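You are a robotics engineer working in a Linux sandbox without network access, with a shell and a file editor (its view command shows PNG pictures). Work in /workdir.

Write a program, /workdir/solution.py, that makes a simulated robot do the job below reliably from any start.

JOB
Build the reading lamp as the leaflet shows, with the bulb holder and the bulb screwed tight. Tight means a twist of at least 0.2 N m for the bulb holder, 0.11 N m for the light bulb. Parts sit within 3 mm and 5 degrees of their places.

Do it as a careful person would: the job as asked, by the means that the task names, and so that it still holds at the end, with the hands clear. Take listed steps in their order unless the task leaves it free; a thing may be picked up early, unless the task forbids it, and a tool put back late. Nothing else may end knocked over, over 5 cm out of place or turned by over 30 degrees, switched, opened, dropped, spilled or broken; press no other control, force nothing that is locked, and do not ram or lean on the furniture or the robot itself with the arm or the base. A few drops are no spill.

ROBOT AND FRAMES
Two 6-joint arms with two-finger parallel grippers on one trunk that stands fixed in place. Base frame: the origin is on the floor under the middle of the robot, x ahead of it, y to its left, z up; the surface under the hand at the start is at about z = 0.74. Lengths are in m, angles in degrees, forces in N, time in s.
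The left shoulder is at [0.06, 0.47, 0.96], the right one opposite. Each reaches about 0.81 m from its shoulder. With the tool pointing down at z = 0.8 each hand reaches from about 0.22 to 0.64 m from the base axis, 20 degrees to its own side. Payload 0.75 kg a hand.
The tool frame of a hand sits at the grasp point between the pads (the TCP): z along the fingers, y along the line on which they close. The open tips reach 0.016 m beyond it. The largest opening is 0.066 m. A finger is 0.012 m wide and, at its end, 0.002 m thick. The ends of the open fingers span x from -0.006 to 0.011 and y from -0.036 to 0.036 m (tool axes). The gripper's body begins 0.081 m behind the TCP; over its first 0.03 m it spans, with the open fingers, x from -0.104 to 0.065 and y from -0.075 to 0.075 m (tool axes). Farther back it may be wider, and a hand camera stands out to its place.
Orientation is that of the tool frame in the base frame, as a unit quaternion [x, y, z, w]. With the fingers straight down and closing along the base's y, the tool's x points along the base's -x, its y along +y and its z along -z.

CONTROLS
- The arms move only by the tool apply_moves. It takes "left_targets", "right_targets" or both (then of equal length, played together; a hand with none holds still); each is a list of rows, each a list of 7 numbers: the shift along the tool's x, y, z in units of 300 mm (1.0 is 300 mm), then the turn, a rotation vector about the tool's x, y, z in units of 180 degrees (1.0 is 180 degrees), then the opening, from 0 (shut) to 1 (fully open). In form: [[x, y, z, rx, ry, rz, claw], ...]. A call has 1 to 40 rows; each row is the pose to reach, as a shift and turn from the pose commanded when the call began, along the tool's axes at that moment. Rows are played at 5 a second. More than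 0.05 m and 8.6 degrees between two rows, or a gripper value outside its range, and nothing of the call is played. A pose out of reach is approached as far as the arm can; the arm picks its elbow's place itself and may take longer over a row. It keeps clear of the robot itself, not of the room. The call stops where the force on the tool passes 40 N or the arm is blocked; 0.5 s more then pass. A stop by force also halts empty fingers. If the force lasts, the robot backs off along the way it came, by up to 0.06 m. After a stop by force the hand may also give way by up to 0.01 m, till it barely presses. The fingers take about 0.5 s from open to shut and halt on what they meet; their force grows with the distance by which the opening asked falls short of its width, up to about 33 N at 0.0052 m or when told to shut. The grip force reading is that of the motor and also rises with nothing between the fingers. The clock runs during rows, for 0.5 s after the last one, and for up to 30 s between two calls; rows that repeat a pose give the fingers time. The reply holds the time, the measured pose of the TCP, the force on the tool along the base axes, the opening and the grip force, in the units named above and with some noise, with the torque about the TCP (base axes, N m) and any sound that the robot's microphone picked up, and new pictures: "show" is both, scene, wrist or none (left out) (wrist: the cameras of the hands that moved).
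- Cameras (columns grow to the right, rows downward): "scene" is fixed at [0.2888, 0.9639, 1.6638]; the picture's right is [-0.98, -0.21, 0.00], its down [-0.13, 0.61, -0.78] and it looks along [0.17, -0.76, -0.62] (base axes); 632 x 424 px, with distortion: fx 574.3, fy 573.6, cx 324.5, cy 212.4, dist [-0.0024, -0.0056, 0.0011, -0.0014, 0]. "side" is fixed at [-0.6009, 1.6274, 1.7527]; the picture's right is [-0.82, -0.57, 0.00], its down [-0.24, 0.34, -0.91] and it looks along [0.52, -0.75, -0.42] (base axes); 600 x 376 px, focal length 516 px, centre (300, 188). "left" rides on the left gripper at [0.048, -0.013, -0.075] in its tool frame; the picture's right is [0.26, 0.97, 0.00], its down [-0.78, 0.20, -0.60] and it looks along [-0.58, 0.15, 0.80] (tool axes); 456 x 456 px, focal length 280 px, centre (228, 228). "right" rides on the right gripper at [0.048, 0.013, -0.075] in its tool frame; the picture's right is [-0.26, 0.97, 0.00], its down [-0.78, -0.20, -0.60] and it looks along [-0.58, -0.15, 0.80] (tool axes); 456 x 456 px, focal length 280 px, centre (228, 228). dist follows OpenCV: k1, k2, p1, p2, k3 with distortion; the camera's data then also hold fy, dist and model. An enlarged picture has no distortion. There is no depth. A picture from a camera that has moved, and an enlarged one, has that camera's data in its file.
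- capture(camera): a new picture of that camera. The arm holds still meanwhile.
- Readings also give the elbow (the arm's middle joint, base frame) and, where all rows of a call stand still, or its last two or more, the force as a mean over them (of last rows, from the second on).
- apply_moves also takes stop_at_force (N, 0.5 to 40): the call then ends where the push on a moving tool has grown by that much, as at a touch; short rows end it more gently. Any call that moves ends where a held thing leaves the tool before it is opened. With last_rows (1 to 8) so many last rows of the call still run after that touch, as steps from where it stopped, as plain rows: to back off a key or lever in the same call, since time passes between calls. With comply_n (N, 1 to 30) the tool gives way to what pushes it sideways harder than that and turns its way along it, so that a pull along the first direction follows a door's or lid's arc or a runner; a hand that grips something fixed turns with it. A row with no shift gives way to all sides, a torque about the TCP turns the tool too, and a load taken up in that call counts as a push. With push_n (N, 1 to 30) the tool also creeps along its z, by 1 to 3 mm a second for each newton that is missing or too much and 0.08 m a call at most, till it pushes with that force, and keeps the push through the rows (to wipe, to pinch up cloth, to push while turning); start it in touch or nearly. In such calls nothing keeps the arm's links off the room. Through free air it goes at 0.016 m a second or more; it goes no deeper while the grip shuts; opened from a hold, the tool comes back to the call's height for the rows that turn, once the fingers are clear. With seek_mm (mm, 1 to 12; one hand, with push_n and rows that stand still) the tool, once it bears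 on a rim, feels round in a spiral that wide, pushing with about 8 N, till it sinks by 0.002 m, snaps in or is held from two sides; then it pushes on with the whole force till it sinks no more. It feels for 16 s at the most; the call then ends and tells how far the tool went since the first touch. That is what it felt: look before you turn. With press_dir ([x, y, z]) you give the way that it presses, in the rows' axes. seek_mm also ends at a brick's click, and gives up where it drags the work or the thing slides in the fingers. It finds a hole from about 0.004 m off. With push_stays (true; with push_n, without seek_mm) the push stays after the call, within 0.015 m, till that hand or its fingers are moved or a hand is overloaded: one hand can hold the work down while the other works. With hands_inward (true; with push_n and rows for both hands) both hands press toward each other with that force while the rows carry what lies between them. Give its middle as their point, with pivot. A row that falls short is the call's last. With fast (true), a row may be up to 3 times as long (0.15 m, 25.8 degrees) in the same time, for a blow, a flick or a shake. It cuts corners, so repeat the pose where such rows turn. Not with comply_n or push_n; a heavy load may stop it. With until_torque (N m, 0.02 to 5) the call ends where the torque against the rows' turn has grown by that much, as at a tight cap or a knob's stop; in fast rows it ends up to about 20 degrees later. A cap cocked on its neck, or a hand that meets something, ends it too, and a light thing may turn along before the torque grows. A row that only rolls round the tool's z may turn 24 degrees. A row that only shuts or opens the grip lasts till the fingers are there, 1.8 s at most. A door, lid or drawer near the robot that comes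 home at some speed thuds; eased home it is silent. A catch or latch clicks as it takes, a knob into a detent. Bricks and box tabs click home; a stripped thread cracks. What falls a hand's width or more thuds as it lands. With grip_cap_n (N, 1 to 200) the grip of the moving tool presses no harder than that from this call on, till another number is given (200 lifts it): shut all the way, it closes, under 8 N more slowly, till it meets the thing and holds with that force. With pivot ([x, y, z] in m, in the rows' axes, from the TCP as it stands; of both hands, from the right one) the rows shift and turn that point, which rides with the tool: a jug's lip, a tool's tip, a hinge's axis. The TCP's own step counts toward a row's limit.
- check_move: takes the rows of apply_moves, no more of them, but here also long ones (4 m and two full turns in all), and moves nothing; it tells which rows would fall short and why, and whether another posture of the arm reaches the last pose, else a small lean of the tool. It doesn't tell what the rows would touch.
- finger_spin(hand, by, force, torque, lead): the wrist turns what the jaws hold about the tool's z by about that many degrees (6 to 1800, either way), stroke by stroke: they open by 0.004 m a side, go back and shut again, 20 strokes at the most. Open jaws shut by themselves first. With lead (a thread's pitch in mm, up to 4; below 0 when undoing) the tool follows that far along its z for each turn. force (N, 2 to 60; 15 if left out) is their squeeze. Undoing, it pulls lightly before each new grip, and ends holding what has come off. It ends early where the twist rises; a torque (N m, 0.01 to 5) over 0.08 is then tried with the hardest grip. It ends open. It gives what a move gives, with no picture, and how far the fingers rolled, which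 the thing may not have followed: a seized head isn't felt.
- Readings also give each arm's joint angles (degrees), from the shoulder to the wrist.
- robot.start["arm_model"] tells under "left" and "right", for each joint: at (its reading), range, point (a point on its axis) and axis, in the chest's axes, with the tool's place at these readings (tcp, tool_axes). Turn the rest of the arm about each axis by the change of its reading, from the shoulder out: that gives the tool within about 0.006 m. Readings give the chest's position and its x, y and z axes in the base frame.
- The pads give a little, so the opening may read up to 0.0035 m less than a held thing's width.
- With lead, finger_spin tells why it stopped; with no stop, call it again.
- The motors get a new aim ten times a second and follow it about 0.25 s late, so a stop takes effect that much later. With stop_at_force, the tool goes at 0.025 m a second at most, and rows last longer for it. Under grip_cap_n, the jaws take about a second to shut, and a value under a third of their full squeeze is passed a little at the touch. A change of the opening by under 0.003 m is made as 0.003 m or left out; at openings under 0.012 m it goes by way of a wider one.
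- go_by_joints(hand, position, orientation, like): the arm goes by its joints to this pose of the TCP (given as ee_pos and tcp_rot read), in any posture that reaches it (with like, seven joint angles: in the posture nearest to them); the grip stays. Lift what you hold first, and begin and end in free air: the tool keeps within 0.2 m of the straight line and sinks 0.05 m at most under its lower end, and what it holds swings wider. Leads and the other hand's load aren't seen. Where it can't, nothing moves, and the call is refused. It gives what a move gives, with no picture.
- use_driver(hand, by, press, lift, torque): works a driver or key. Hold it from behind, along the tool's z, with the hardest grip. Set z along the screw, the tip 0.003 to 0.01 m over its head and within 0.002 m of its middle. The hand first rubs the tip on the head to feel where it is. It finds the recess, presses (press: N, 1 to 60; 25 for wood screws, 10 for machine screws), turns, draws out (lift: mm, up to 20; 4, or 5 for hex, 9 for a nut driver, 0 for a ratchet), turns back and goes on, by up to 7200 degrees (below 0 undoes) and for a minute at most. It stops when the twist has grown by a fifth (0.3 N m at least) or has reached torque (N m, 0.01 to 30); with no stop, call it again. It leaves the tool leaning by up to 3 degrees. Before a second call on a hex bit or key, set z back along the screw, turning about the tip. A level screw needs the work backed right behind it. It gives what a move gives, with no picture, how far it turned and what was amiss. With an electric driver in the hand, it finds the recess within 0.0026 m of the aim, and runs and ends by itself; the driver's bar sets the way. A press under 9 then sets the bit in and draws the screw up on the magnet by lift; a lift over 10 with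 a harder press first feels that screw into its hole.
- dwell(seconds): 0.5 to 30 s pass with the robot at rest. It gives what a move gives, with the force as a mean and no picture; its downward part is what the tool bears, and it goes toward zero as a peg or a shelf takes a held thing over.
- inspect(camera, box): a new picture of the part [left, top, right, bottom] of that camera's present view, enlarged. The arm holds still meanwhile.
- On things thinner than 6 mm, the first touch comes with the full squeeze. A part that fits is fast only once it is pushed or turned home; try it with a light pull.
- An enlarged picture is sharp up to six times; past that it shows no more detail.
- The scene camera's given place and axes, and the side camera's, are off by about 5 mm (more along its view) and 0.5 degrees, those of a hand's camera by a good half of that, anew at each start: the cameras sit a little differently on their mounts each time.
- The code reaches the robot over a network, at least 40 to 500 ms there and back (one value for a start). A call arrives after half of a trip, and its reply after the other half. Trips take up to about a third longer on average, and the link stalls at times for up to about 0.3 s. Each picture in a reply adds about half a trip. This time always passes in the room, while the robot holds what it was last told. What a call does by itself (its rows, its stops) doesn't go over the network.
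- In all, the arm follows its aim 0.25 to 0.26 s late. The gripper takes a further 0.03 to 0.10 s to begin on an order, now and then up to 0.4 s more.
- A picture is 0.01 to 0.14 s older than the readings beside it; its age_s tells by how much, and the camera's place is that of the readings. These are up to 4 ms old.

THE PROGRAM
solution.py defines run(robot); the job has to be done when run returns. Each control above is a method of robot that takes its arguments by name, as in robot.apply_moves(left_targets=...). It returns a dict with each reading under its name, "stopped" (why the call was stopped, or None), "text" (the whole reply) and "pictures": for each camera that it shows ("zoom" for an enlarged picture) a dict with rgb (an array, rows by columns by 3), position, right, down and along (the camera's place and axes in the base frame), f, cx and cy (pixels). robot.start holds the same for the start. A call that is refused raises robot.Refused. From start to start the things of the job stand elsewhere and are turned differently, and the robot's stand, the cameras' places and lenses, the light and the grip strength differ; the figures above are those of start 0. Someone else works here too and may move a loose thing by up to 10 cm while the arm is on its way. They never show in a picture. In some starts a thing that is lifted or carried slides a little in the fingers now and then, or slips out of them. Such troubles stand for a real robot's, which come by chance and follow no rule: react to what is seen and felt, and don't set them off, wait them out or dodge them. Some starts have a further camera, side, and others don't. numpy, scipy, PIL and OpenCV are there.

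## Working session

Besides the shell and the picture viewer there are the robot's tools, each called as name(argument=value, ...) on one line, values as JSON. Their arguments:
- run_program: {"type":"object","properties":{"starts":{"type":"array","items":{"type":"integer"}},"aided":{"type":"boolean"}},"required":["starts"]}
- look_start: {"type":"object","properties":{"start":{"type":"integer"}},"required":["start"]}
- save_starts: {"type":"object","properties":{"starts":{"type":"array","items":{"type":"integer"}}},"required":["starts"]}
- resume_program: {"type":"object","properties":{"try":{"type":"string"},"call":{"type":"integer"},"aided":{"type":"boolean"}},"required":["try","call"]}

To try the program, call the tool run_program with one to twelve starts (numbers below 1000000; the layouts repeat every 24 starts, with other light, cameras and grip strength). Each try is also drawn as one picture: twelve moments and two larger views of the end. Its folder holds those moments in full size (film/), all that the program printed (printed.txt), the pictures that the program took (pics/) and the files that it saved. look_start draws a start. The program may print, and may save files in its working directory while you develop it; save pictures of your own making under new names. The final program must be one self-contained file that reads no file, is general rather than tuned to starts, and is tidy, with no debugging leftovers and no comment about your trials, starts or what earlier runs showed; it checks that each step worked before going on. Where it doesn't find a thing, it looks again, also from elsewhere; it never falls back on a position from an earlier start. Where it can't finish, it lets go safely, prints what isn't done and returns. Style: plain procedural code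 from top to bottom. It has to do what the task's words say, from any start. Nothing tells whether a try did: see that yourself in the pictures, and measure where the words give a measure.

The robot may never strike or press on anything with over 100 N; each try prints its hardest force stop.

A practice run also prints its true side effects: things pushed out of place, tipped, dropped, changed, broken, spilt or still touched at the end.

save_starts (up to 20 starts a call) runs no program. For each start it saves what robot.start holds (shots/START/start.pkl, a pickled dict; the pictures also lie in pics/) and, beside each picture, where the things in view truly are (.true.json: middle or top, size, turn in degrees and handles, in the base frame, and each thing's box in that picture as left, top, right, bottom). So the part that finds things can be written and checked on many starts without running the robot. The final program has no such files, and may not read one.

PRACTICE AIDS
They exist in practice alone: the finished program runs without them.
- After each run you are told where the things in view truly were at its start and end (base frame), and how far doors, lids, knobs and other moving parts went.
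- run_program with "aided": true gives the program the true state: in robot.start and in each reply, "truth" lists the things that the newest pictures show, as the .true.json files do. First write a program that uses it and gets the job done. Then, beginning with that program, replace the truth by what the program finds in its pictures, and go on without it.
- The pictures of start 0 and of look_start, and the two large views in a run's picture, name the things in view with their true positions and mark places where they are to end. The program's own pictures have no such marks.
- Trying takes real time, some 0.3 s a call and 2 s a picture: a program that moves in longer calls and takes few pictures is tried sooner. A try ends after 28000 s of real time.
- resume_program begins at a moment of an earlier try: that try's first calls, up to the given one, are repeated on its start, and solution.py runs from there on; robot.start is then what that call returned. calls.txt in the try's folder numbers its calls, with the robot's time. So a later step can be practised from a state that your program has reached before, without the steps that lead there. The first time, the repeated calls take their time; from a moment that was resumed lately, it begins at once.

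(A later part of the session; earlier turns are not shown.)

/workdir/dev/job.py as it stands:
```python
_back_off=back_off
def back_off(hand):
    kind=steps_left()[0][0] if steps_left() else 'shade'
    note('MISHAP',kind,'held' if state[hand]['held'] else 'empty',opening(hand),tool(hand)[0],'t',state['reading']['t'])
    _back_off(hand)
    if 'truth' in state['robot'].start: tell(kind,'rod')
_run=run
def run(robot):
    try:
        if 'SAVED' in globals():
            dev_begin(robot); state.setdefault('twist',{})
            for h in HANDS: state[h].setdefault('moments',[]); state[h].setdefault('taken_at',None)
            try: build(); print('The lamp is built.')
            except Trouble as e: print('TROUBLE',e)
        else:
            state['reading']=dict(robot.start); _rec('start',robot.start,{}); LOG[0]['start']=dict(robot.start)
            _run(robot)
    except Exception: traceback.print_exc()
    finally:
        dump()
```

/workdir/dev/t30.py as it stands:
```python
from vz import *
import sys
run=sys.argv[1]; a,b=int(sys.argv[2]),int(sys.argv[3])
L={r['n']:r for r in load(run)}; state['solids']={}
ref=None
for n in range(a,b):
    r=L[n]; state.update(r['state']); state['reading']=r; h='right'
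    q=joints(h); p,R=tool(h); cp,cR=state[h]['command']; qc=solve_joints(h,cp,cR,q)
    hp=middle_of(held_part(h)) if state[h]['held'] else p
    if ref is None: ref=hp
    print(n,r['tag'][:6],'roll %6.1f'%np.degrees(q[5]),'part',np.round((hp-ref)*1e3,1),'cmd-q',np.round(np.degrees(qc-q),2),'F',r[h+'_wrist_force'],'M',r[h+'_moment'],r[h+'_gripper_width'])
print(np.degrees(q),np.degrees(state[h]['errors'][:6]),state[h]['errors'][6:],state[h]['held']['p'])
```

```bash
cd /workdir/dev; python3 t30.py 026_start1 487 497 | cut -c1-170
```

```text
487 apply_ roll  -64.7 part [0. 0. 0.] cmd-q [-0.55  0.43  0.28  0.25  0.11  1.5 ] F [0.1, 4.6, 12.5] M [-0.56, -0.42, 0.3] 0.0058
488 apply_ roll  -59.3 part [ 1.9 -1.4  0.6] cmd-q [-0.36  0.64  0.08  0.51  0.29  1.06] F [2.9, 6.8, 12.1] M [-0.63, -0.26, 0.22] 0.0023
489 apply_ roll  -58.4 part [ 1.1 -1.6  0.5] cmd-q [-0.   -1.29 -0.32  0.   -0.   -0.  ] F [-0.9, -1.8, -1.6] M [-0.16, -0.29, -0.01] 0.0
490 dwell roll  -58.4 part [ 1.1 -1.6  0.4] cmd-q [-0.   -1.3  -0.33 -0.    0.02  0.  ] F [-0.7, -0.7, -1.7] M [-0.17, -0.3, -0.03] 0.0
491 captur roll  -58.4 part [ 1.2 -0.4 17.5] cmd-q [-0.   -1.3  -0.33 -0.    0.02  0.  ] F [-0.7, -0.7, -1.7] M [-0.17, -0.3, -0.03] 0.0
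492 apply_ roll  -58.2 part [ 1.4 -0.2 17.5] cmd-q [ 0.07 -1.29 -0.36 -0.12  0.14 -0.14] F [1.8, 2.1, 0.2] M [0.17, -0.05, -0.05] 0.066
493 apply_ roll  -58.1 part [ 1.2 -0.2 44.4] cmd-q [ 0.01 -1.74 -0.26 -0.08 -0.07 -0.11] F [1.0, 2.4, -0.6] M [0.02, -0.02, -0.01] 0.066
494 go_by_ roll    3.7 part [ 135.  -217.2  120. ] cmd-q [-0.28 -2.13 -0.3   0.16  0.23  0.17] F [6.2, 2.7, -1.4] M [0.1, -0.28, 0.03] 0.066
495 captur roll    3.7 part [ 135.  -217.2  120. ] cmd-q [-0.28 -2.13 -0.3   0.16  0.23  0.17] F [6.2, 2.7, -1.4] M [0.1, -0.28, 0.03] 0.066
496 go_by_ roll   80.8 part [ 183.5 -177.6   57.6] cmd-q [ 0.09 -0.16 -0.96  0.02 -0.25  0.23] F [-11.7, -5.9, -2.3] M [-0.06, 0.3, 0.01] 0.066Traceback (most recent call last):
  File "/workdir/dev/t30.py", line 12, in <module>
    print(np.degrees(q),np.degrees(state[h]['errors'][:6]),state[h]['errors'][6:],state[h]['held']['p'])
                                                                                  ~~~~~~~~~~~~~~~~^^^^^
TypeError: 'NoneType' object is not subscriptable
```

run_program(starts=[0,2,3,4,5,6,7,9,10,11,12,13], aided=true)

```text
start 0: the program ran to its end; ended at 1841 s after 625 calls; force stops 0; side effects: none; picture: runs/029_start0/film.png
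truly, at the start (base frame, m): lamp foot middle [0.544, -0.106, 0.823], turned -114.0 degrees; brass collar middle [0.542, 0.194, 0.752], turned -7.0 degrees; cherry ball middle [0.653, 0.271, 0.764], turned -7.0 degrees; brass ring middle [0.443, 0.206, 0.751], turned -7.0 degrees; marble drum middle [0.642, 0.182, 0.758], turned -7.0 degrees; brass ring middle [0.553, 0.283, 0.751], turned -7.0 degrees; cherry cone middle [0.454, 0.295, 0.76], turned -7.0 degrees; brass dish middle [0.457, -0.321, 0.753], turned 3.0 degrees; opal sleeve middle [0.537, -0.317, 0.794], turned 3.0 degrees; lamp shade middle [0.652, -0.362, 0.775], turned 3.0 degrees; bulb holder middle [0.537, -0.417, 0.763], turned 3.0 degrees; light bulb middle [0.472, -0.42, 0.779], turned 3.0 degrees; grey bead tray middle [0.548, 0.239, 0.747], turned -97.0 degrees
truly, at the end (base frame, m): lamp foot middle [0.297, -0.085, 0.823], turned -94.0 degrees; brass collar middle [0.297, -0.085, 0.776], turned -46.0 degrees; cherry ball middle [0.297, -0.084, 0.8], turned -54.0 degrees; brass ring middle [0.297, -0.084, 0.823], turned -39.0 degrees; marble drum middle [0.298, -0.084, 0.84], turned -49.0 degrees; brass ring middle [0.297, -0.084, 0.858], turned -53.0 degrees; cherry cone middle [0.297, -0.084, 0.877], turned -52.0 degrees; brass dish middle [0.297, -0.084, 0.898], turned 43.0 degrees; opal sleeve middle [0.537, -0.317, 0.794], turned 3.0 degrees; lamp shade middle [0.652, -0.362, 0.775], turned 3.0 degrees; bulb holder middle [0.297, -0.085, 0.912], turned 44.0 degrees; light bulb middle [0.472, -0.42, 0.779], turned 3.0 degrees; divider middle [0.385, 0.543, 0.784], turned -90.0 degrees; brass finial middle [0.275, 0.53, 0.754], turned 0.0 degrees; divider middle [0.385, 0.591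, 0.784], turned -90.0 degrees; brass finial middle [0.275, 0.58, 0.754], turned 0.0 degrees
Looking again, as the left arm stopped in row 10 (left hand): the held thing left the tool; the commanded pose
Looking again, as the lamp is no longer where it was seen.
Looking again, as the foot cannot be found.
Looking again, as the foot cannot be found.
Looking again, as the foot cannot be found.
Looking again, as the foot cannot be found.
Looking again, as the foot cannot be found.
Looking again, as the foot cannot be found.
Looking again, as the foot cannot be found.
Looking again, as the foot cannot be found.
Looking again, as the foot cannot be found.
Stopped, as the holder could not be put in its place. Not done: holder, bulb, sleeve, shade.

start 2: the program ran to its end; ended at 2081 s after 787 calls; force stops 0; side effects: none; picture: runs/029_start2/film.png
truly, at the start (base frame, m): lamp foot middle [0.551, -0.087, 0.823], turned -96.0 degrees; brass collar middle [0.565, 0.197, 0.752], turned -7.0 degrees; cherry ball middle [0.675, 0.275, 0.764], turned -7.0 degrees; brass ring middle [0.466, 0.209, 0.751], turned -7.0 degrees; marble drum middle [0.665, 0.185, 0.758], turned -7.0 degrees; brass ring middle [0.576, 0.287, 0.751], turned -7.0 degrees; cherry cone middle [0.477, 0.298, 0.76], turned -7.0 degrees; brass dish middle [0.449, -0.293, 0.753], turned 5.0 degrees; opal sleeve middle [0.529, -0.285, 0.794], turned 5.0 degrees; lamp shade middle [0.646, -0.325, 0.775], turned 5.0 degrees; light bulb middle [0.468, -0.391, 0.779], turned 5.0 degrees; grey shade tray middle [0.568, -0.332, 0.752], turned -85.0 degrees
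truly, at the end (base frame, m): lamp foot middle [0.291, -0.086, 0.823], turned -78.0 degrees; brass collar middle [0.291, -0.086, 0.776], turned -47.0 degrees; cherry ball middle [0.292, -0.086, 0.8], turned -56.0 degrees; brass ring middle [0.291, -0.087, 0.823], turned -43.0 degrees; marble drum middle [0.291, -0.086, 0.84], turned -52.0 degrees; brass ring middle [0.291, -0.086, 0.858], turned -57.0 degrees; cherry cone middle [0.292, -0.086, 0.877], turned -50.0 degrees; brass dish middle [0.291, -0.087, 0.898], turned 34.0 degrees; opal sleeve middle [0.291, -0.087, 0.943], turned 43.0 degrees; lamp shade middle [0.291, -0.087, 0.991], turned 50.0 degrees; bulb holder middle [0.291, -0.086, 0.912], turned 43.0 degrees; light bulb middle [0.291, -0.086, 0.945], turned 54.0 degrees; divider middle [0.385, 0.543, 0.784], turned -90.0 degrees; brass finial middle [0.275, 0.53, 0.754], turned 0.0 degrees; divider middle [0.385, 0.591, 0.784], turned -90.0 degrees; brass finial middle [0.275, 0.58, 0.754], turned 0.0 degrees
Looking again, as the foot cannot be found.
Looking again, as the foot cannot be found.
Looking again, as the foot cannot be found.
Looking again, as the foot cannot be found.
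Looking again, as the foot cannot be found.
Looking again, as the foot cannot be found.
Looking again, as the foot cannot be found.
Looking again, as the foot cannot be found.
Stopped, as the shade could not be put in its place. Not done: shade.

start 3: the program ran to its end; ended at 121 s after 55 calls; force stops 0; side effects: none; picture: runs/029_start3/film.png
truly, at the start (base frame, m): lamp foot middle [0.57, -0.053, 0.823], turned -69.0 degrees; brass collar middle [0.586, 0.193, 0.752], turned 11.0 degrees; cherry ball middle [0.667, 0.3, 0.764], turned 11.0 degrees; brass ring middle [0.488, 0.174, 0.751], turned 11.0 degrees; marble drum middle [0.684, 0.212, 0.758], turned 11.0 degrees; brass ring middle [0.569, 0.281, 0.751], turned 11.0 degrees; cherry cone middle [0.471, 0.262, 0.76], turned 11.0 degrees; brass dish middle [0.464, -0.316, 0.753], turned -4.0 degrees; opal sleeve middle [0.543, -0.321, 0.794], turned -4.0 degrees; lamp shade middle [0.653, -0.378, 0.775], turned -4.0 degrees; bulb holder middle [0.532, -0.42, 0.763], turned -4.0 degrees; light bulb middle [0.467, -0.416, 0.779], turned -4.0 degrees; divider middle [0.385, 0.687, 0.784], turned -90.0 degrees; divider middle [0.385, 0.639, 0.784], turned -90.0 degrees; divider middle [0.385, 0.591, 0.784], turned -90.0 degrees; brass finial middle [0.275, 0.63, 0.754], turned 0.0 degrees
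truly, at the end (base frame, m): lamp foot middle [0.296, -0.089, 0.823], turned -43.0 degrees; brass collar middle [0.586, 0.193, 0.752], turned 11.0 degrees; cherry ball middle [0.667, 0.3, 0.764], turned 11.0 degrees; brass ring middle [0.488, 0.174, 0.751], turned 11.0 degrees; marble drum middle [0.684, 0.212, 0.758], turned 11.0 degrees; brass ring middle [0.569, 0.281, 0.751], turned 11.0 degrees; cherry cone middle [0.471, 0.262, 0.76], turned 11.0 degrees; brass dish middle [0.464, -0.316, 0.753], turned -4.0 degrees; opal sleeve middle [0.543, -0.321, 0.794], turned -4.0 degrees; lamp shade middle [0.653, -0.378, 0.775], turned -4.0 degrees; bulb holder middle [0.532, -0.42, 0.763], turned -4.0 degrees; light bulb middle [0.467, -0.416, 0.779], turned -4.0 degrees; divider middle [0.385, 0.543, 0.784], turned -90.0 degrees; brass finial middle [0.275, 0.53, 0.754], turned 0.0 degrees; divider middle [0.385, 0.591, 0.784], turned -90.0 degrees; brass finial middle [0.275, 0.58, 0.754], turned 0.0 degrees
Stopped, as the robot refused a move (row 1 steps farther than a row can; nothing moved). Not done: collar, ba
The right hand stays where it is, as the robot refused a move (row 1 steps farther than a row can; nothing mov

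start 4: the program ran to its end; ended at 2049 s after 833 calls; force stops 0; side effects: none; picture: runs/029_start4/film.png
truly, at the start (base frame, m): lamp foot middle [0.565, -0.093, 0.823], turned -104.0 degrees; brass collar middle [0.569, 0.21, 0.752], turned -5.0 degrees; cherry ball middle [0.676, 0.291, 0.764], turned -5.0 degrees; brass ring middle [0.469, 0.218, 0.751], turned -5.0 degrees; marble drum middle [0.668, 0.202, 0.758], turned -5.0 degrees; brass ring middle [0.576, 0.3, 0.751], turned -5.0 degrees; cherry cone middle [0.476, 0.308, 0.76], turned -5.0 degrees; brass dish middle [0.451, -0.34, 0.753], turned 9.0 degrees; opal sleeve middle [0.53, -0.328, 0.794], turned 9.0 degrees; lamp shade middle [0.65, -0.359, 0.775], turned 9.0 degrees; bulb holder middle [0.541, -0.427, 0.763], turned 9.0 degrees; light bulb middle [0.477, -0.437, 0.779], turned 9.0 degrees; divider middle [0.385, 0.687, 0.784], turned -90.0 degrees; divider middle [0.385, 0.639, 0.784], turned -90.0 degrees; divider middle [0.385, 0.591, 0.784], turned -90.0 degrees; brass finial middle [0.275, 0.63, 0.754], turned 0.0 degrees
truly, at the end (base frame, m): lamp foot middle [0.29, -0.091, 0.823], turned -89.0 degrees; brass collar middle [0.291, -0.092, 0.776], turned -54.0 degrees; cherry ball middle [0.29, -0.091, 0.8], turned -61.0 degrees; brass ring middle [0.29, -0.092, 0.823], turned -49.0 degrees; marble drum middle [0.291, -0.091, 0.84], turned -58.0 degrees; brass ring middle [0.291, -0.091, 0.858], turned -62.0 degrees; cherry cone middle [0.29, -0.091, 0.877], turned -62.0 degrees; brass dish middle [0.291, -0.091, 0.898], turned 37.0 degrees; opal sleeve middle [0.29, -0.091, 0.943], turned 51.0 degrees; lamp shade middle [0.289, -0.092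, 0.991], turned 56.0 degrees; bulb holder middle [0.29, -0.091, 0.912], turned 40.0 degrees; light bulb middle [0.29, -0.091, 0.945], turned 58.0 degrees; divider middle [0.385, 0.543, 0.784], turned -90.0 degrees; brass finial middle [0.275, 0.53, 0.754], turned 0.0 degrees; divider middle [0.385, 0.591, 0.784], turned -90.0 degrees; brass finial middle [0.275, 0.58, 0.754], turned 0.0 degrees
Looking again, as the left arm stopped in row 6 (left hand): the held thing left the tool; the commanded pose 
Looking again, as the foot cannot be found.
Looking again, as the foot cannot be found.
Looking again, as the foot cannot be found.
Looking again, as the foot cannot be found.
Looking again, as the foot cannot be found.
Looking again, as the foot cannot be found.
Looking again, as the foot cannot be found.
Looking again, as the foot cannot be found.
Stopped, as the shade could not be put in its place. Not done: shade.

start 5: the program ran to its end; ended at 2049 s after 765 calls; force stops 0; side effects: none; picture: runs/029_start5/film.png
truly, at the start (base frame, m): lamp foot middle [0.553, -0.064, 0.823], turned -89.0 degrees; brass collar middle [0.568, 0.174, 0.752], turned -1.0 degrees; cherry ball middle [0.669, 0.262, 0.764], turned -1.0 degrees; brass ring middle [0.468, 0.176, 0.751], turned -1.0 degrees; marble drum middle [0.668, 0.172, 0.758], turned -1.0 degrees; brass ring middle [0.569, 0.264, 0.751], turned -1.0 degrees; cherry cone middle [0.469, 0.266, 0.76], turned -1.0 degrees; brass dish middle [0.453, -0.317, 0.753], turned 2.0 degrees; opal sleeve middle [0.533, -0.314, 0.794], turned 2.0 degrees; lamp shade middle [0.648, -0.361, 0.775], turned 2.0 degrees; bulb holder middle [0.532, -0.415, 0.763], turned 2.0 degrees; light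 bulb middle [0.467, -0.417, 0.779], turned 2.0 degrees; grey bead tray middle [0.568, 0.219, 0.747], turned -91.0 degrees; grey shade tray middle [0.57, -0.363, 0.752], turned -88.0 degrees; divider middle [0.385, 0.543, 0.784], turned -90.0 degrees; spindle middle [0.495, 0.54, 0.796], turned 0.0 degrees
truly, at the end (base frame, m): lamp foot middle [0.308, -0.097, 0.823], turned -71.0 degrees; brass collar middle [0.309, -0.097, 0.776], turned -38.0 degrees; cherry ball middle [0.308, -0.097, 0.8], turned -51.0 degrees; brass ring middle [0.308, -0.097, 0.823], turned -33.0 degrees; marble drum middle [0.308, -0.097, 0.84], turned -52.0 degrees; brass ring middle [0.308, -0.097, 0.858], turned -49.0 degrees; cherry cone middle [0.308, -0.097, 0.877], turned -52.0 degrees; brass dish middle [0.308, -0.097, 0.898], turned 29.0 degrees; opal sleeve middle [0.307, -0.098, 0.943], turned 40.0 degrees; lamp shade middle [0.307, -0.098, 0.991], turned 48.0 degrees; bulb holder middle [0.308, -0.097, 0.912], turned 29.0 degrees; light bulb middle [0.308, -0.097, 0.945], turned 47.0 degrees; divider middle [0.385, 0.543, 0.784], turned -90.0 degrees; brass finial middle [0.275, 0.53, 0.754], turned 0.0 degrees; divider middle [0.385, 0.591, 0.784], turned -90.0 degrees; brass finial middle [0.275, 0.58, 0.754], turned 0.0 degrees
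Looking again, as the foot cannot be found.
Looking again, as the foot cannot be found.
Looking again, as the foot cannot be found.
Looking again, as the foot cannot be found.
Looking again, as the foot cannot be found.
Looking again, as the foot cannot be found.
Looking again, as the foot cannot be found.
Looking again, as the foot cannot be found.
Stopped, as the shade could not be put in its place. Not done: shade.

start 6: the program ran to its end; ended at 2093 s after 775 calls; force stops 0; side effects: none; picture: runs/029_start6/film.png
truly, at the start (base frame, m): lamp foot middle [0.545, -0.053, 0.823], turned -85.0 degrees; brass collar middle [0.573, 0.194, 0.752], turned 3.0 degrees; cherry ball middle [0.668, 0.29, 0.764], turned 3.0 degrees; brass ring middle [0.474, 0.189, 0.751], turned 3.0 degrees; marble drum middle [0.673, 0.2, 0.758], turned 3.0 degrees; brass ring middle [0.568, 0.284, 0.751], turned 3.0 degrees; cherry cone middle [0.469, 0.278, 0.76], turned 3.0 degrees; brass dish middle [0.458, -0.311, 0.753], turned -2.0 degrees; opal sleeve middle [0.538, -0.313, 0.794], turned -2.0 degrees; lamp shade middle [0.65, -0.366, 0.775], turned -2.0 degrees; bulb holder middle [0.53, -0.413, 0.763], turned -2.0 degrees; light bulb middle [0.466, -0.411, 0.779], turned -2.0 degrees
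truly, at the end (base frame, m): lamp foot middle [0.305, -0.088, 0.823], turned -68.0 degrees; brass collar middle [0.305, -0.088, 0.776], turned -37.0 degrees; cherry ball middle [0.305, -0.088, 0.8], turned -51.0 degrees; brass ring middle [0.305, -0.088, 0.823], turned -31.0 degrees; marble drum middle [0.305, -0.088, 0.84], turned -42.0 degrees; brass ring middle [0.304, -0.088, 0.858], turned -48.0 degrees; cherry cone middle [0.305, -0.088, 0.877], turned -43.0 degrees; brass dish middle [0.305, -0.088, 0.898], turned 29.0 degrees; opal sleeve middle [0.305, -0.087, 0.943], turned 38.0 degrees; lamp shade middle [0.305, -0.088, 0.991], turned 46.0 degrees; bulb holder middle [0.305, -0.088, 0.912], turned 27.0 degrees; light bulb middle [0.305, -0.088, 0.945], turned 49.0 degrees; divider middle [0.385, 0.543, 0.784], turned -90.0 degrees; brass finial middle [0.275, 0.53, 0.754], turned 0.0 degrees; divider middle [0.385, 0.591, 0.784], turned -90.0 degrees; brass finial middle [0.275, 0.58, 0.754], turned 0.0 degrees
Looking again, as the sleeve is no longer where it was seen.
Looking again, as the foot cannot be found.
Looking again, as the foot cannot be found.
Looking again, as the foot cannot be found.
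Looking again, as the foot cannot be found.
Looking again, as the foot cannot be found.
Looking again, as the foot cannot be found.
Looking again, as the foot cannot be found.
Looking again, as the foot cannot be found.
Stopped, as the shade could not be put in its place. Not done: shade.

start 7: the program ran to its end; ended at 2517 s after 811 calls; force stops 0; side effects: none; picture: runs/029_start7/film.png
truly, at the start (base frame, m): lamp foot middle [0.569, -0.103, 0.823], turned -96.0 degrees; brass collar middle [0.569, 0.2, 0.752], turned 10.0 degrees; cherry ball middle [0.652, 0.306, 0.764], turned 10.0 degrees; brass ring middle [0.471, 0.183, 0.751], turned 10.0 degrees; marble drum middle [0.667, 0.218, 0.758], turned 10.0 degrees; brass ring middle [0.553, 0.289, 0.751], turned 10.0 degrees; cherry cone middle [0.455, 0.272, 0.76], turned 10.0 degrees; brass dish middle [0.455, -0.349, 0.753], turned 2.0 degrees; opal sleeve middle [0.535, -0.345, 0.794], turned 2.0 degrees; lamp shade middle [0.65, -0.39, 0.775], turned 2.0 degrees; bulb holder middle [0.534, -0.445, 0.763], turned 2.0 degrees; light bulb middle [0.469, -0.448, 0.779], turned 2.0 degrees; grey bead tray middle [0.561, 0.245, 0.747], turned -80.0 degrees; grey shade tray middle [0.572, -0.394, 0.752], turned -88.0 degrees
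truly, at the end (base frame, m): lamp foot middle [0.312, -0.111, 0.823], turned -94.0 degrees; brass collar middle [0.312, -0.111, 0.776], turned -53.0 degrees; cherry ball middle [0.312, -0.111, 0.8], turned -66.0 degrees; brass ring middle [0.313, -0.112, 0.823], turned -46.0 degrees; marble drum middle [0.312, -0.112, 0.84], turned -59.0 degrees; brass ring middle [0.312, -0.111, 0.858], turned -73.0 degrees; cherry cone middle [0.312, -0.111, 0.877], turned -57.0 degrees; brass dish middle [0.312, -0.111, 0.898], turned 15.0 degrees; opal sleeve middle [0.53, -0.349, 0.794], turned 2.0 degrees; lamp shade middle [0.65, -0.391, 0.775], turned 2.0 degrees; bulb holder middle [0.312, -0.111, 0.912], turned 19.0 degrees; light bulb middle [0.312, -0.111, 0.945], turned 43.0 degrees; grey shade tray middle [0.572, -0.394, 0.752], turned -88.0 degrees
Looking again, as the foot cannot be found.
Looking again, as the foot cannot be found.
Looking again, as the foot cannot be found.
Looking again, as the foot cannot be found.
Looking again, as the foot cannot be found.
Looking again, as the right arm stopped in row 6 (right hand): the held thing left the tool; the commanded pos
Looking again, as the foot cannot be found.
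Looking again, as the foot cannot be found.
Looking again, as the foot cannot be found.
Looking again, as the foot cannot be found.
Looking again, as the foot cannot be found.
Looking again, as the foot cannot be found.
Looking again, as the foot cannot be found.
Looking again, as the foot cannot be found.
Stopped, as the sleeve could not be put in its place. Not done: sleeve, shade.

start 9: the program ran to its end; ended at 1599 s after 554 calls; force stops 1, the hardest at 40 N; side effects: none; picture: runs/029_start9/film.png
truly, at the start (base frame, m): lamp foot middle [0.548, -0.036, 0.823], turned -94.0 degrees; brass collar middle [0.58, 0.171, 0.752], turned -3.0 degrees; cherry ball middle [0.685, 0.256, 0.764], turned -3.0 degrees; brass ring middle [0.48, 0.176, 0.751], turned -3.0 degrees; marble drum middle [0.68, 0.167, 0.758], turned -3.0 degrees; brass ring middle [0.585, 0.261, 0.751], turned -3.0 degrees; cherry cone middle [0.485, 0.266, 0.76], turned -3.0 degrees; brass dish middle [0.455, -0.3, 0.753], turned 0.0 degrees; opal sleeve middle [0.535, -0.3, 0.794], turned 0.0 degrees; lamp shade middle [0.648, -0.35, 0.775], turned 0.0 degrees; bulb holder middle [0.53, -0.4, 0.763], turned 0.0 degrees; light bulb middle [0.465, -0.4, 0.779], turned 0.0 degrees; grey bead tray middle [0.583, 0.216, 0.747], turned -93.0 degrees
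truly, at the end (base frame, m): lamp foot middle [0.285, -0.084, 0.823], turned -80.0 degrees; brass collar middle [0.285, -0.084, 0.776], turned -42.0 degrees; cherry ball middle [0.285, -0.084, 0.8], turned -53.0 degrees; brass ring middle [0.285, -0.085, 0.823], turned -37.0 degrees; marble drum middle [0.285, -0.085, 0.84], turned -49.0 degrees; brass ring middle [0.285, -0.084, 0.858], turned -52.0 degrees; cherry cone middle [0.285, -0.084, 0.877], turned -48.0 degrees; brass dish middle [0.285, -0.084, 0.898], turned 32.0 degrees; opal sleeve middle [0.535, -0.3, 0.794], turned 0.0 degrees; lamp shade middle [0.648, -0.35, 0.775], turned 0.0 degrees; bulb holder middle [0.285, -0.084, 0.912], turned 60.0 degrees; light bulb middle [0.465, -0.4, 0.779], turned 0.0 degrees; grey shade tray middle [0.57, -0.35, 0.752], turned -90.0 degrees
Looking again, as the right arm stopped in row 2 (right hand): the force on the tool passed its limit at 40 N 
Looking again, as the foot cannot be found.
Looking again, as the foot cannot be found.
Looking again, as the foot cannot be found.
Looking again, as the foot cannot be found.
Looking again, as the foot cannot be found.
Looking again, as the foot cannot be found.
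Looking again, as the foot cannot be found.
Looking again, as the foot cannot be found.
Stopped, as the holder could not be put in its place. Not done: holder, bulb, sleeve, shade.

start 10: the program ran to its end; ended at 2024 s after 784 calls; force stops 0; side effects: none; picture: runs/029_start10/film.png
truly, at the start (base frame, m): lamp foot middle [0.558, -0.023, 0.823], turned -117.0 degrees; brass collar middle [0.578, 0.181, 0.752], turned -6.0 degrees; cherry ball middle [0.686, 0.26, 0.764], turned -6.0 degrees; brass ring middle [0.478, 0.191, 0.751], turned -6.0 degrees; marble drum middle [0.677, 0.171, 0.758], turned -6.0 degrees; brass ring middle [0.587, 0.27, 0.751], turned -6.0 degrees; cherry cone middle [0.487, 0.28, 0.76], turned -6.0 degrees; brass dish middle [0.451, -0.344, 0.753], turned 8.0 degrees; opal sleeve middle [0.531, -0.332, 0.794], turned 8.0 degrees; lamp shade middle [0.649, -0.366, 0.775], turned 8.0 degrees; bulb holder middle [0.539, -0.432, 0.763], turned 8.0 degrees; light bulb middle [0.475, -0.441, 0.779], turned 8.0 degrees; grey shade tray middle [0.572, -0.377, 0.752], turned -82.0 degrees
truly, at the end (base frame, m): lamp foot middle [0.309, -0.098, 0.823], turned -103.0 degrees; brass collar middle [0.309, -0.098, 0.776], turned -43.0 degrees; cherry ball middle [0.309, -0.098, 0.8], turned -54.0 degrees; brass ring middle [0.31, -0.098, 0.823], turned -39.0 degrees; marble drum middle [0.309, -0.097, 0.84], turned -49.0 degrees; brass ring middle [0.309, -0.098, 0.858], turned -54.0 degrees; cherry cone middle [0.309, -0.097, 0.877], turned -53.0 degrees; brass dish middle [0.309, -0.097, 0.898], turned 40.0 degrees; opal sleeve middle [0.309, -0.097, 0.943], turned 47.0 degrees; lamp shade middle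 [0.309, -0.096, 0.991], turned 54.0 degrees; bulb holder middle [0.309, -0.098, 0.912], turned 50.0 degrees; light bulb middle [0.309, -0.098, 0.945], turned 60.0 degrees; divider middle [0.385, 0.543, 0.784], turned -90.0 degrees; brass finial middle [0.275, 0.53, 0.754], turned 0.0 degrees; divider middle [0.385, 0.591, 0.784], turned -90.0 degrees; spindle middle [0.495, 0.54, 0.796], turned 0.0 degrees
Looking again, as the foot cannot be found.
Looking again, as the foot cannot be found.
Looking again, as the foot cannot be found.
Looking again, as the foot cannot be found.
Looking again, as the foot cannot be found.
Looking again, as the foot cannot be found.
Looking again, as the foot cannot be found.
Looking again, as the foot cannot be found.
Stopped, as the shade could not be put in its place. Not done: shade.

start 11: the program ran to its end; ended at 2099 s after 781 calls; force stops 0; side effects: none; picture: runs/029_start11/film.png
truly, at the start (base frame, m): lamp foot middle [0.56, -0.034, 0.823], turned -112.0 degrees; brass collar middle [0.556, 0.179, 0.752], turned -9.0 degrees; cherry ball middle [0.67, 0.251, 0.764], turned -9.0 degrees; brass ring middle [0.458, 0.196, 0.751], turned -9.0 degrees; marble drum middle [0.655, 0.163, 0.758], turned -9.0 degrees; brass ring middle [0.571, 0.268, 0.751], turned -9.0 degrees; cherry cone middle [0.472, 0.284, 0.76], turned -9.0 degrees; brass dish middle [0.455, -0.347, 0.753], turned 6.0 degrees; opal sleeve middle [0.535, -0.338, 0.794], turned 6.0 degrees; lamp shade middle [0.653, -0.376, 0.775], turned 6.0 degrees; bulb holder middle [0.54, -0.438, 0.763], turned 6.0 degrees; light bulb middle [0.476, -0.445, 0.779], turned 6.0 degrees; grey bead tray middle [0.564, 0.224, 0.747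], turned -99.0 degrees
truly, at the end (base frame, m): lamp foot middle [0.296, -0.093, 0.823], turned -101.0 degrees; brass collar middle [0.296, -0.093, 0.776], turned -55.0 degrees; cherry ball middle [0.296, -0.092, 0.8], turned -60.0 degrees; brass ring middle [0.296, -0.092, 0.823], turned -47.0 degrees; marble drum middle [0.296, -0.092, 0.84], turned -56.0 degrees; brass ring middle [0.296, -0.092, 0.858], turned -62.0 degrees; cherry cone middle [0.296, -0.092, 0.877], turned -61.0 degrees; brass dish middle [0.296, -0.092, 0.898], turned 46.0 degrees; opal sleeve middle [0.296, -0.092, 0.943], turned 49.0 degrees; lamp shade middle [0.295, -0.091, 0.991], turned 56.0 degrees; bulb holder middle [0.296, -0.093, 0.912], turned 46.0 degrees; light bulb middle [0.296, -0.093, 0.945], turned 62.0 degrees; spindle middle [0.495, 0.54, 0.796], turned 0.0 degrees; divider holder middle [0.385, 0.615, 0.748], turned -90.0 degrees; grey shade tray middle [0.575, -0.384, 0.752], turned -84.0 degrees
Looking again, as the foot cannot be found.
Looking again, as the foot cannot be found.
Looking again, as the foot cannot be found.
Looking again, as the foot cannot be found.
Looking again, as the foot cannot be found.
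Looking again, as the foot cannot be found.
Looking again, as the foot cannot be found.
Looking again, as the foot cannot be found.
Stopped, as the shade could not be put in its place. Not done: shade.

start 12: the program ran to its end; ended at 2062 s after 762 calls; force stops 0; side effects: none; picture: runs/029_start12/film.png
truly, at the start (base frame, m): lamp foot middle [0.566, -0.119, 0.823], turned -95.0 degrees; brass collar middle [0.56, 0.197, 0.752], turned 5.0 degrees; cherry ball middle [0.652, 0.295, 0.764], turned 5.0 degrees; brass ring middle [0.46, 0.189, 0.751], turned 5.0 degrees; marble drum middle [0.659, 0.205, 0.758], turned 5.0 degrees; brass ring middle [0.552, 0.287, 0.751], turned 5.0 degrees; cherry cone middle [0.453, 0.278, 0.76], turned 5.0 degrees; brass dish middle [0.465, -0.303, 0.753], turned -5.0 degrees; opal sleeve middle [0.545, -0.31, 0.794], turned -5.0 degrees; lamp shade middle [0.653, -0.369, 0.775], turned -5.0 degrees; bulb holder middle [0.532, -0.409, 0.763], turned -5.0 degrees; light bulb middle [0.467, -0.404, 0.779], turned -5.0 degrees; grey bead tray middle [0.556, 0.242, 0.747], turned -85.0 degrees
truly, at the end (base frame, m): lamp foot middle [0.286, -0.082, 0.823], turned -69.0 degrees; brass collar middle [0.286, -0.083, 0.776], turned -41.0 degrees; cherry ball middle [0.286, -0.082, 0.8], turned -50.0 degrees; brass ring middle [0.286, -0.083, 0.823], turned -31.0 degrees; marble drum middle [0.286, -0.083, 0.84], turned -46.0 degrees; brass ring middle [0.286, -0.083, 0.858], turned -47.0 degrees; cherry cone middle [0.286, -0.083, 0.877], turned -35.0 degrees; brass dish middle [0.286, -0.083, 0.898], turned -7.0 degrees; opal sleeve middle [0.285, -0.083, 0.943], turned 37.0 degrees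; lamp shade middle [0.284, -0.082, 0.991], turned 45.0 degrees; bulb holder middle [0.286, -0.082, 0.912], turned 37.0 degrees; light bulb middle [0.286, -0.082, 0.945], turned 48.0 degrees; divider middle [0.385, 0.543, 0.784], turned -90.0 degrees; brass finial middle [0.275, 0.53, 0.754], turned 0.0 degrees; divider middle [0.385, 0.591, 0.784], turned -90.0 degrees; brass finial middle [0.275, 0.58, 0.754], turned 0.0 degrees
Looking again, as the dish is no longer where it was seen.
Looking again, as the foot cannot be found.
Looking again, as the foot cannot be found.
Looking again, as the foot cannot be found.
Looking again, as the foot cannot be found.
Looking again, as the foot cannot be found.
Looking again, as the foot cannot be found.
Looking again, as the foot cannot be found.
Looking again, as the foot cannot be found.
Stopped, as the shade could not be put in its place. Not done: shade.

start 13: the program ran to its end; ended at 1565 s after 575 calls; force stops 1, the hardest at 40 N; side effects: none; picture: runs/029_start13/film.png
truly, at the start (base frame, m): lamp foot middle [0.543, -0.025, 0.823], turned -114.0 degrees; brass collar middle [0.559, 0.17, 0.752], turned -6.0 degrees; cherry ball middle [0.667, 0.249, 0.764], turned -6.0 degrees; brass ring middle [0.459, 0.18, 0.751], turned -6.0 degrees; marble drum middle [0.658, 0.16, 0.758], turned -6.0 degrees; brass ring middle [0.568, 0.259, 0.751], turned -6.0 degrees; cherry cone middle [0.468, 0.269, 0.76], turned -6.0 degrees; brass dish middle [0.466, -0.35, 0.753], turned 1.0 degrees; opal sleeve middle [0.546, -0.349, 0.794], turned 1.0 degrees; lamp shade middle [0.659, -0.398, 0.775], turned 1.0 degrees; bulb holder middle [0.542, -0.449, 0.763], turned 1.0 degrees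; light bulb middle [0.477, -0.45, 0.779], turned 1.0 degrees; grey bead tray middle [0.563, 0.215, 0.747], turned -96.0 degrees
truly, at the end (base frame, m): lamp foot middle [0.299, -0.096, 0.823], turned -100.0 degrees; brass collar middle [0.3, -0.096, 0.776], turned -47.0 degrees; cherry ball middle [0.299, -0.095, 0.8], turned -55.0 degrees; brass ring middle [0.299, -0.096, 0.823], turned -39.0 degrees; marble drum middle [0.299, -0.096, 0.84], turned -49.0 degrees; brass ring middle [0.299, -0.096, 0.858], turned -54.0 degrees; cherry cone middle [0.299, -0.096, 0.877], turned -52.0 degrees; brass dish middle [0.299, -0.096, 0.898], turned 38.0 degrees; opal sleeve middle [0.546, -0.349, 0.794], turned 1.0 degrees; lamp shade middle [0.659, -0.398, 0.775], turned 1.0 degrees; bulb holder middle [0.299, -0.096, 0.912], turned 66.0 degrees; light bulb middle [0.477, -0.45, 0.779], turned 1.0 degrees; divider middle [0.385, 0.543, 0.784], turned -90.0 degrees; divider middle [0.385, 0.591, 0.784], turned -90.0 degrees; spindle middle [0.495, 0.54, 0.796], turned 0.0 degrees; spindle middle [0.495, 0.59, 0.796], turned 0.0 degrees
Looking again, as the collar is no longer where it was seen.
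Looking again, as the right arm stopped in row 2 (right hand): the force on the tool passed its limit at 40 N 
Looking again, as the foot cannot be found.
Looking again, as the foot cannot be found.
Looking again, as the foot cannot be found.
Looking again, as the foot cannot be found.
Looking again, as the foot cannot be found.
Looking again, as the foot cannot be found.
Looking again, as the foot cannot be found.
Looking again, as the foot cannot be found.
Stopped, as the holder could not be put in its place. Not done: holder, bulb, sleeve, shade.
```

```bash
cd /workdir; cd runs; tail -8 029_start3/notes.txt | cut -c1-200; tail -8 029_start3/calls.txt | cut -c1-220; for s in 9 13 0; do echo == $s; grep -A22 '===== holder' 029_start$s/notes.txt | tail -n +8 | cut -c1-200;  grep -B4 -A8 -m1 'force on the tool' 029_start$s/notes.txt | cut -c1-220; done
```

```text
  #33 right [0.1471 0.2748] [ 0.   -0.33  0.16  0.99  0.03  7.16] [-0.0002  0.0019 -0.0037 -0.0021  0.003  -0.0019  0.0008  0.0006  0.0002] 5
  #36 lamp search 0.6796 [ 0.5664 -0.0482  0.74  ]
  #48 PRINT Stopped, as the robot refused a move (row 1 steps farther than a row can; nothing moved). Not done: collar, ball, ring, drum, ring, cone, dish, holder, bulb, sleeve, shade.
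  #48 MISHAP collar empty 0.066 [0.3    0.3795 1.08  ] t 114.4
  #51 TRUE {'name': 'brass collar', 'centre': [0.586, 0.193, 0.752], 'yaw': 11.0, 'tilt': 0, 'foot_top_z': [0.746, 0.758]}
  #51 TRUE {'name': 'lamp foot', 'centre': [0.296, -0.089, 0.823], 'yaw': -43.0, 'tilt': 0, 'foot_top_z': [0.74, 0.907]}
  #52 MISHAP collar empty 0.066 [ 0.2886 -0.0934  0.8011] t 119.3
  #53 PRINT The right hand stays where it is, as the robot refused a move (row 1 steps farther than a row can; nothing moved).
46 111.6 s apply_moves
47 113.0 s apply_moves
48 114.4 s apply_moves
49 115.8 s apply_moves
50 118.1 s apply_moves
51 118.2 s capture
52 119.3 s go_by_joints
53 120.6 s apply_moves
== 9
  #297 lamp 0.5651 [ 0.2937 -0.0849  0.9106] [ 0.3131 -0.5057]
  #299 held holder 0.7233 [-0.0006  0.     -0.    ] tilt [ 0.4753 -0.3571] 0.0248
  #299 lamp 0.7111 [ 0.2939 -0.0851  0.9103] [ 0.476  -0.4858]
  #304 in 0.0067 0.007
  #313 stroke [ 0.    0.01  0.    0.05 -0.02  0.01  0.    0.01  0.  ] 0.0 [-0.0011 -0.0004 -0.0002]
  #318 regrip 0.7702 [ 0.2942 -0.0843  0.9031] [0.0003 0.0007 0.0001] [-0.4766 -0.4694]
  #339 stroke [ 0.01 -0.03 -0.01  0.02  0.07  0.    0.03 -0.01  0.05  0.02  0.03 -0.01  0.    0.05  0.04  0.  ] 0.0 [-0.0023  0.0001 -0.0007]
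  #344 regrip 0.6654 [ 0.2939 -0.084   0.9023] [0.     0.0003 0.0007] [-0.3426 -0.2216]
  #366 stroke [ 0.04 -0.01  0.   -0.01  0.03  0.04  0.04  0.06  0.01  0.05  0.01  0.02  0.02  0.01  0.05  0.02  0.06] 0.0 [-0.0017 -0.0001 -0.0008]
  #371 regrip 0.7538 [ 0.2943 -0.0839  0.9015] [0.0006 0.     0.0009] [-0.5074 -0.358 ]
  #389 stroke [ 0.    0.01  0.    0.06 -0.01  0.02  0.04  0.02  0.02  0.03  0.04  0.04  0.    0.06 -0.01  0.05] 0.0 [-0.0023  0.0009 -0.0011]
  #394 regrip 0.7561 [ 0.2941 -0.0837  0.9007] [0.0001 0.0001 0.0011] [-0.3678 -0.4883]
  #416 stroke [ 0.04 -0.02  0.02 -0.02  0.02 -0.01  0.01  0.04 -0.01  0.03  0.04  0.    0.04  0.03  0.03 -0.01  0.02] 0.0 [-0.0018  0.0001 -0.001 ]
  #421 regrip 0.7174 [ 0.2941 -0.0837  0.8999] [ 0.0003 -0.0001  0.001 ] [-0.279  -0.1729]
  #439 stroke [-0.02 -0.01  0.    0.03  0.01  0.04  0.07  0.04  0.05  0.05  0.04  0.05  0.04  0.    0.06 -0.05] 0.0 [-0.0017  0.0005 -0.0008]
  #444 regrip 0.7453 [ 0.2939 -0.0836  0.8991] [ 0.0001 -0.      0.0008] [-0.3066 -0.1075]
  #416 stroke [ 0.04 -0.02  0.02 -0.02  0.02 -0.01  0.01  0.04 -0.01  0.03  0.04  0.    0.04  0.03  0.03 -0.01  0.02] 0.0 [-0.0018  0.0001 -0.001 ]
  #421 regrip 0.7174 [ 0.2941 -0.0837  0.8999] [ 0.0003 -0.0001  0.001 ] [-0.279  -0.1729]
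  #439 stroke [-0.02 -0.01  0.    0.03  0.01  0.04  0.07  0.04  0.05  0.05  0.04  0.05  0.04  0.    0.06 -0.05] 0.0 [-0.0017  0.0005 -0.0008]
  #444 regrip 0.7453 [ 0.2939 -0.0836  0.8991] [ 0.0001 -0.      0.0008] [-0.3066 -0.1075]
  #458 [stopped] apply_moves stopped in row 2 (right hand): the force on the tool passed its limit at 40 N (the readings are from after the stop); the commanded pose is now the measured one
  #458 PRINT Looking again, as the right arm stopped in row 2 (right hand): the force on the tool passed its limit at 40 N (the readings are from after the stop); the commanded pose is now the measured one.
  #458 MISHAP holder held 0.0244 [ 0.2914 -0.0846  0.9328] t 798.9
  #461 TRUE {'name': 'bulb holder', 'centre': [0.285, -0.084, 0.912], 'yaw': 60.0, 'tilt': 0, 'foot_top_z': [0.895, 0.929]}
  #461 TRUE {'name': 'lamp foot', 'centre': [0.285, -0.084, 0.823], 'yaw': -80.0, 'tilt': 0, 'foot_top_z': [0.74, 0.907]}
  #463 lamp search 0.2215 [ 0.2924 -0.084   0.74  ]
  #465 lamp search 0.3042 [ 0.2942 -0.084   0.74  ]
  #467 lamp search 0.3081 [ 0.2942 -0.084   0.74  ]
  #469 lamp search 0.3469 [ 0.2906 -0.0875  0.74  ]
== 13
  #307 lamp 0.6166 [ 0.3022 -0.0929  0.9056] [-0.1202  0.3212]
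  #309 held holder 0.7069 [0.     0.0004 0.    ] tilt [-0.2018  0.3941] 0.0248
  #309 lamp 0.6716 [ 0.3023 -0.0927  0.9053] [-0.0768  0.3978]
  #315 in 0.0065 0.007
  #324 stroke [ 0.    0.   -0.03 -0.02 -0.01  0.   -0.05  0.01 -0.02] 0.0 [ 0.0007  0.0013 -0.    ]
  #329 regrip 0.7647 [ 0.3028 -0.0931  0.8985] [ 0.0005 -0.0004  0.0002] [-0.3892  0.3169]
  #351 stroke [ 0.02 -0.02  0.01  0.01  0.1  -0.01  0.04  0.01  0.03  0.    0.03  0.   -0.01  0.08  0.07 -0.02  0.01 -0.01  0.06] 0.0 [ 0.001  -0.0009 -0.0005]
  #356 regrip 0.7176 [ 0.3031 -0.0945  0.8977] [ 0.0004 -0.0013  0.0005] [-0.1372  0.5049]
  #379 stroke [ 0.04  0.06  0.    0.02  0.04  0.02  0.05  0.04 -0.02  0.02  0.08  0.03  0.02  0.03  0.05  0.04  0.04  0.  ] 0.0 [ 0.0008 -0.0006 -0.0002]
  #384 regrip 0.7491 [ 0.3037 -0.0949  0.8969] [ 0.0006 -0.0004  0.0002] [-0.5858  0.1816]
  #404 stroke [ 0.   -0.03  0.03  0.02  0.06  0.06  0.03  0.04  0.03  0.02  0.02  0.05  0.02  0.    0.03  0.03] 0.0 [ 0.0005  0.0005 -0.0002]
  #409 regrip 0.7694 [ 0.3033 -0.095   0.8962] [-0.0003 -0.0001  0.0003] [-0.3202  0.1876]
  #430 stroke [ 0.02  0.01  0.04  0.    0.    0.02  0.04  0.01 -0.02  0.07  0.    0.02  0.01 -0.01  0.04  0.04] 0.0 [ 0.0006 -0.0008  0.0001]
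  #435 regrip 0.7367 [ 0.3032 -0.0957  0.8951] [ 0.     -0.0007 -0.0003] [-0.0578  0.4947]
  #457 stroke [ 0.08  0.    0.02  0.06 -0.02  0.04  0.    0.04  0.02  0.03  0.01 -0.01  0.02  0.05  0.06  0.04  0.01  0.01] 0.0 [ 0.0012  0.0003 -0.0003]
  #462 regrip 0.7346 [ 0.3034 -0.0957  0.8945] [ 0.0002 -0.      0.0004] [-0.3242  0.3024]
  #430 stroke [ 0.02  0.01  0.04  0.    0.    0.02  0.04  0.01 -0.02  0.07  0.    0.02  0.01 -0.01  0.04  0.04] 0.0 [ 0.0006 -0.0008  0.0001]
  #435 regrip 0.7367 [ 0.3032 -0.0957  0.8951] [ 0.     -0.0007 -0.0003] [-0.0578  0.4947]
  #457 stroke [ 0.08  0.    0.02  0.06 -0.02  0.04  0.    0.04  0.02  0.03  0.01 -0.01  0.02  0.05  0.06  0.04  0.01  0.01] 0.0 [ 0.0012  0.0003 -0.0003]
  #462 regrip 0.7346 [ 0.3034 -0.0957  0.8945] [ 0.0002 -0.      0.0004] [-0.3242  0.3024]
  #479 [stopped] apply_moves stopped in row 2 (right hand): the force on the tool passed its limit at 40 N (the readings are from after the stop); the commanded pose is now the measured one
  #479 PRINT Looking again, as the right arm stopped in row 2 (right hand): the force on the tool passed its limit at 40 N (the readings are from after the stop); the commanded pose is now the measured one.
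  #479 MISHAP holder held 0.0245 [ 0.305  -0.095   0.9284] t 773.1
  #482 TRUE {'name': 'bulb holder', 'centre': [0.299, -0.096, 0.912], 'yaw': 66.0, 'tilt': 0, 'foot_top_z': [0.895, 0.929]}
  #482 TRUE {'name': 'lamp foot', 'centre': [0.299, -0.096, 0.823], 'yaw': -100.0, 'tilt': 0, 'foot_top_z': [0.74, 0.907]}
  #484 lamp search 0.2262 [ 0.3036 -0.0951  0.74  ]
  #486 lamp search 0.2898 [ 0.3036 -0.0968  0.74  ]
  #488 lamp search 0.3031 [ 0.3036 -0.0968  0.74  ]
  #490 lamp search 0.3222 [ 0.3036 -0.0986  0.74  ]
== 0
  #357 lamp 0.5964 [ 0.2928 -0.0848  0.9047] [-0.3027  0.3677]
  #359 held holder 0.6236 [-0.0001  0.      0.0001] tilt [-0.0232  0.4489] 0.0246
  #359 lamp 0.6497 [ 0.2928 -0.0849  0.9047] [-0.3363  0.2269]
  #363 in 0.0064 0.007
  #372 stroke [ 0.    0.   -0.03 -0.01 -0.04  0.    0.01  0.    0.02] 0.0 [-0.0015  0.0017 -0.0003]
  #377 regrip 0.6851 [ 0.2936 -0.0854  0.8977] [ 0.0008 -0.0005  0.0001] [-0.6012  0.3258]
  #396 stroke [ 0.05  0.03  0.    0.02  0.    0.01  0.   -0.05  0.   -0.03 -0.01  0.05  0.02  0.02  0.    0.  ] 0.0 [-0.0014  0.0019 -0.0013]
  #401 regrip 0.7086 [ 0.2934 -0.0858  0.8971] [-0.0002 -0.0004  0.0016] [-0.4486  0.4814]
  #421 stroke [ 0.01  0.05  0.05 -0.02 -0.01  0.   -0.04 -0.01  0.01 -0.03  0.    0.02  0.   -0.01  0.05  0.05] 0.0 [-0.0012  0.001  -0.0007]
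  #426 regrip 0.7329 [ 0.2931 -0.0864  0.8961] [-0.0003 -0.0006  0.0004] [-0.0989  0.7955]
  #448 stroke [ 0.01  0.06  0.03  0.02 -0.02  0.    0.   -0.06 -0.02 -0.03 -0.02  0.01 -0.01 -0.07  0.    0.01 -0.06] 0.0 [-0.001   0.0021 -0.0013]
  #453 regrip 0.7325 [ 0.2932 -0.0863  0.8955] [ 0.     -0.0001  0.0016] [-0.5037  0.3965]
  #474 stroke [-0.05 -0.01 -0.04  0.01 -0.04 -0.03  0.03  0.    0.01 -0.01  0.01 -0.03  0.   -0.01 -0.02 -0.03] 0.0 [-0.0012  0.0018 -0.0006]
  #479 regrip 0.696 [ 0.2929 -0.0866  0.8947] [-0.0002 -0.0004  0.0006] [-0.4423  0.474 ]
  #499 stroke [-0.01 -0.03 -0.04 -0.05  0.01  0.01 -0.05  0.01 -0.02  0.02  0.01 -0.02  0.   -0.02  0.    0.01] 0.0 [-0.0009  0.0018 -0.0013]
  #504 regrip 0.6912 [ 0.293  -0.0868  0.8937] [ 0.0002 -0.0002  0.0011] [-0.4883  0.4398]
```

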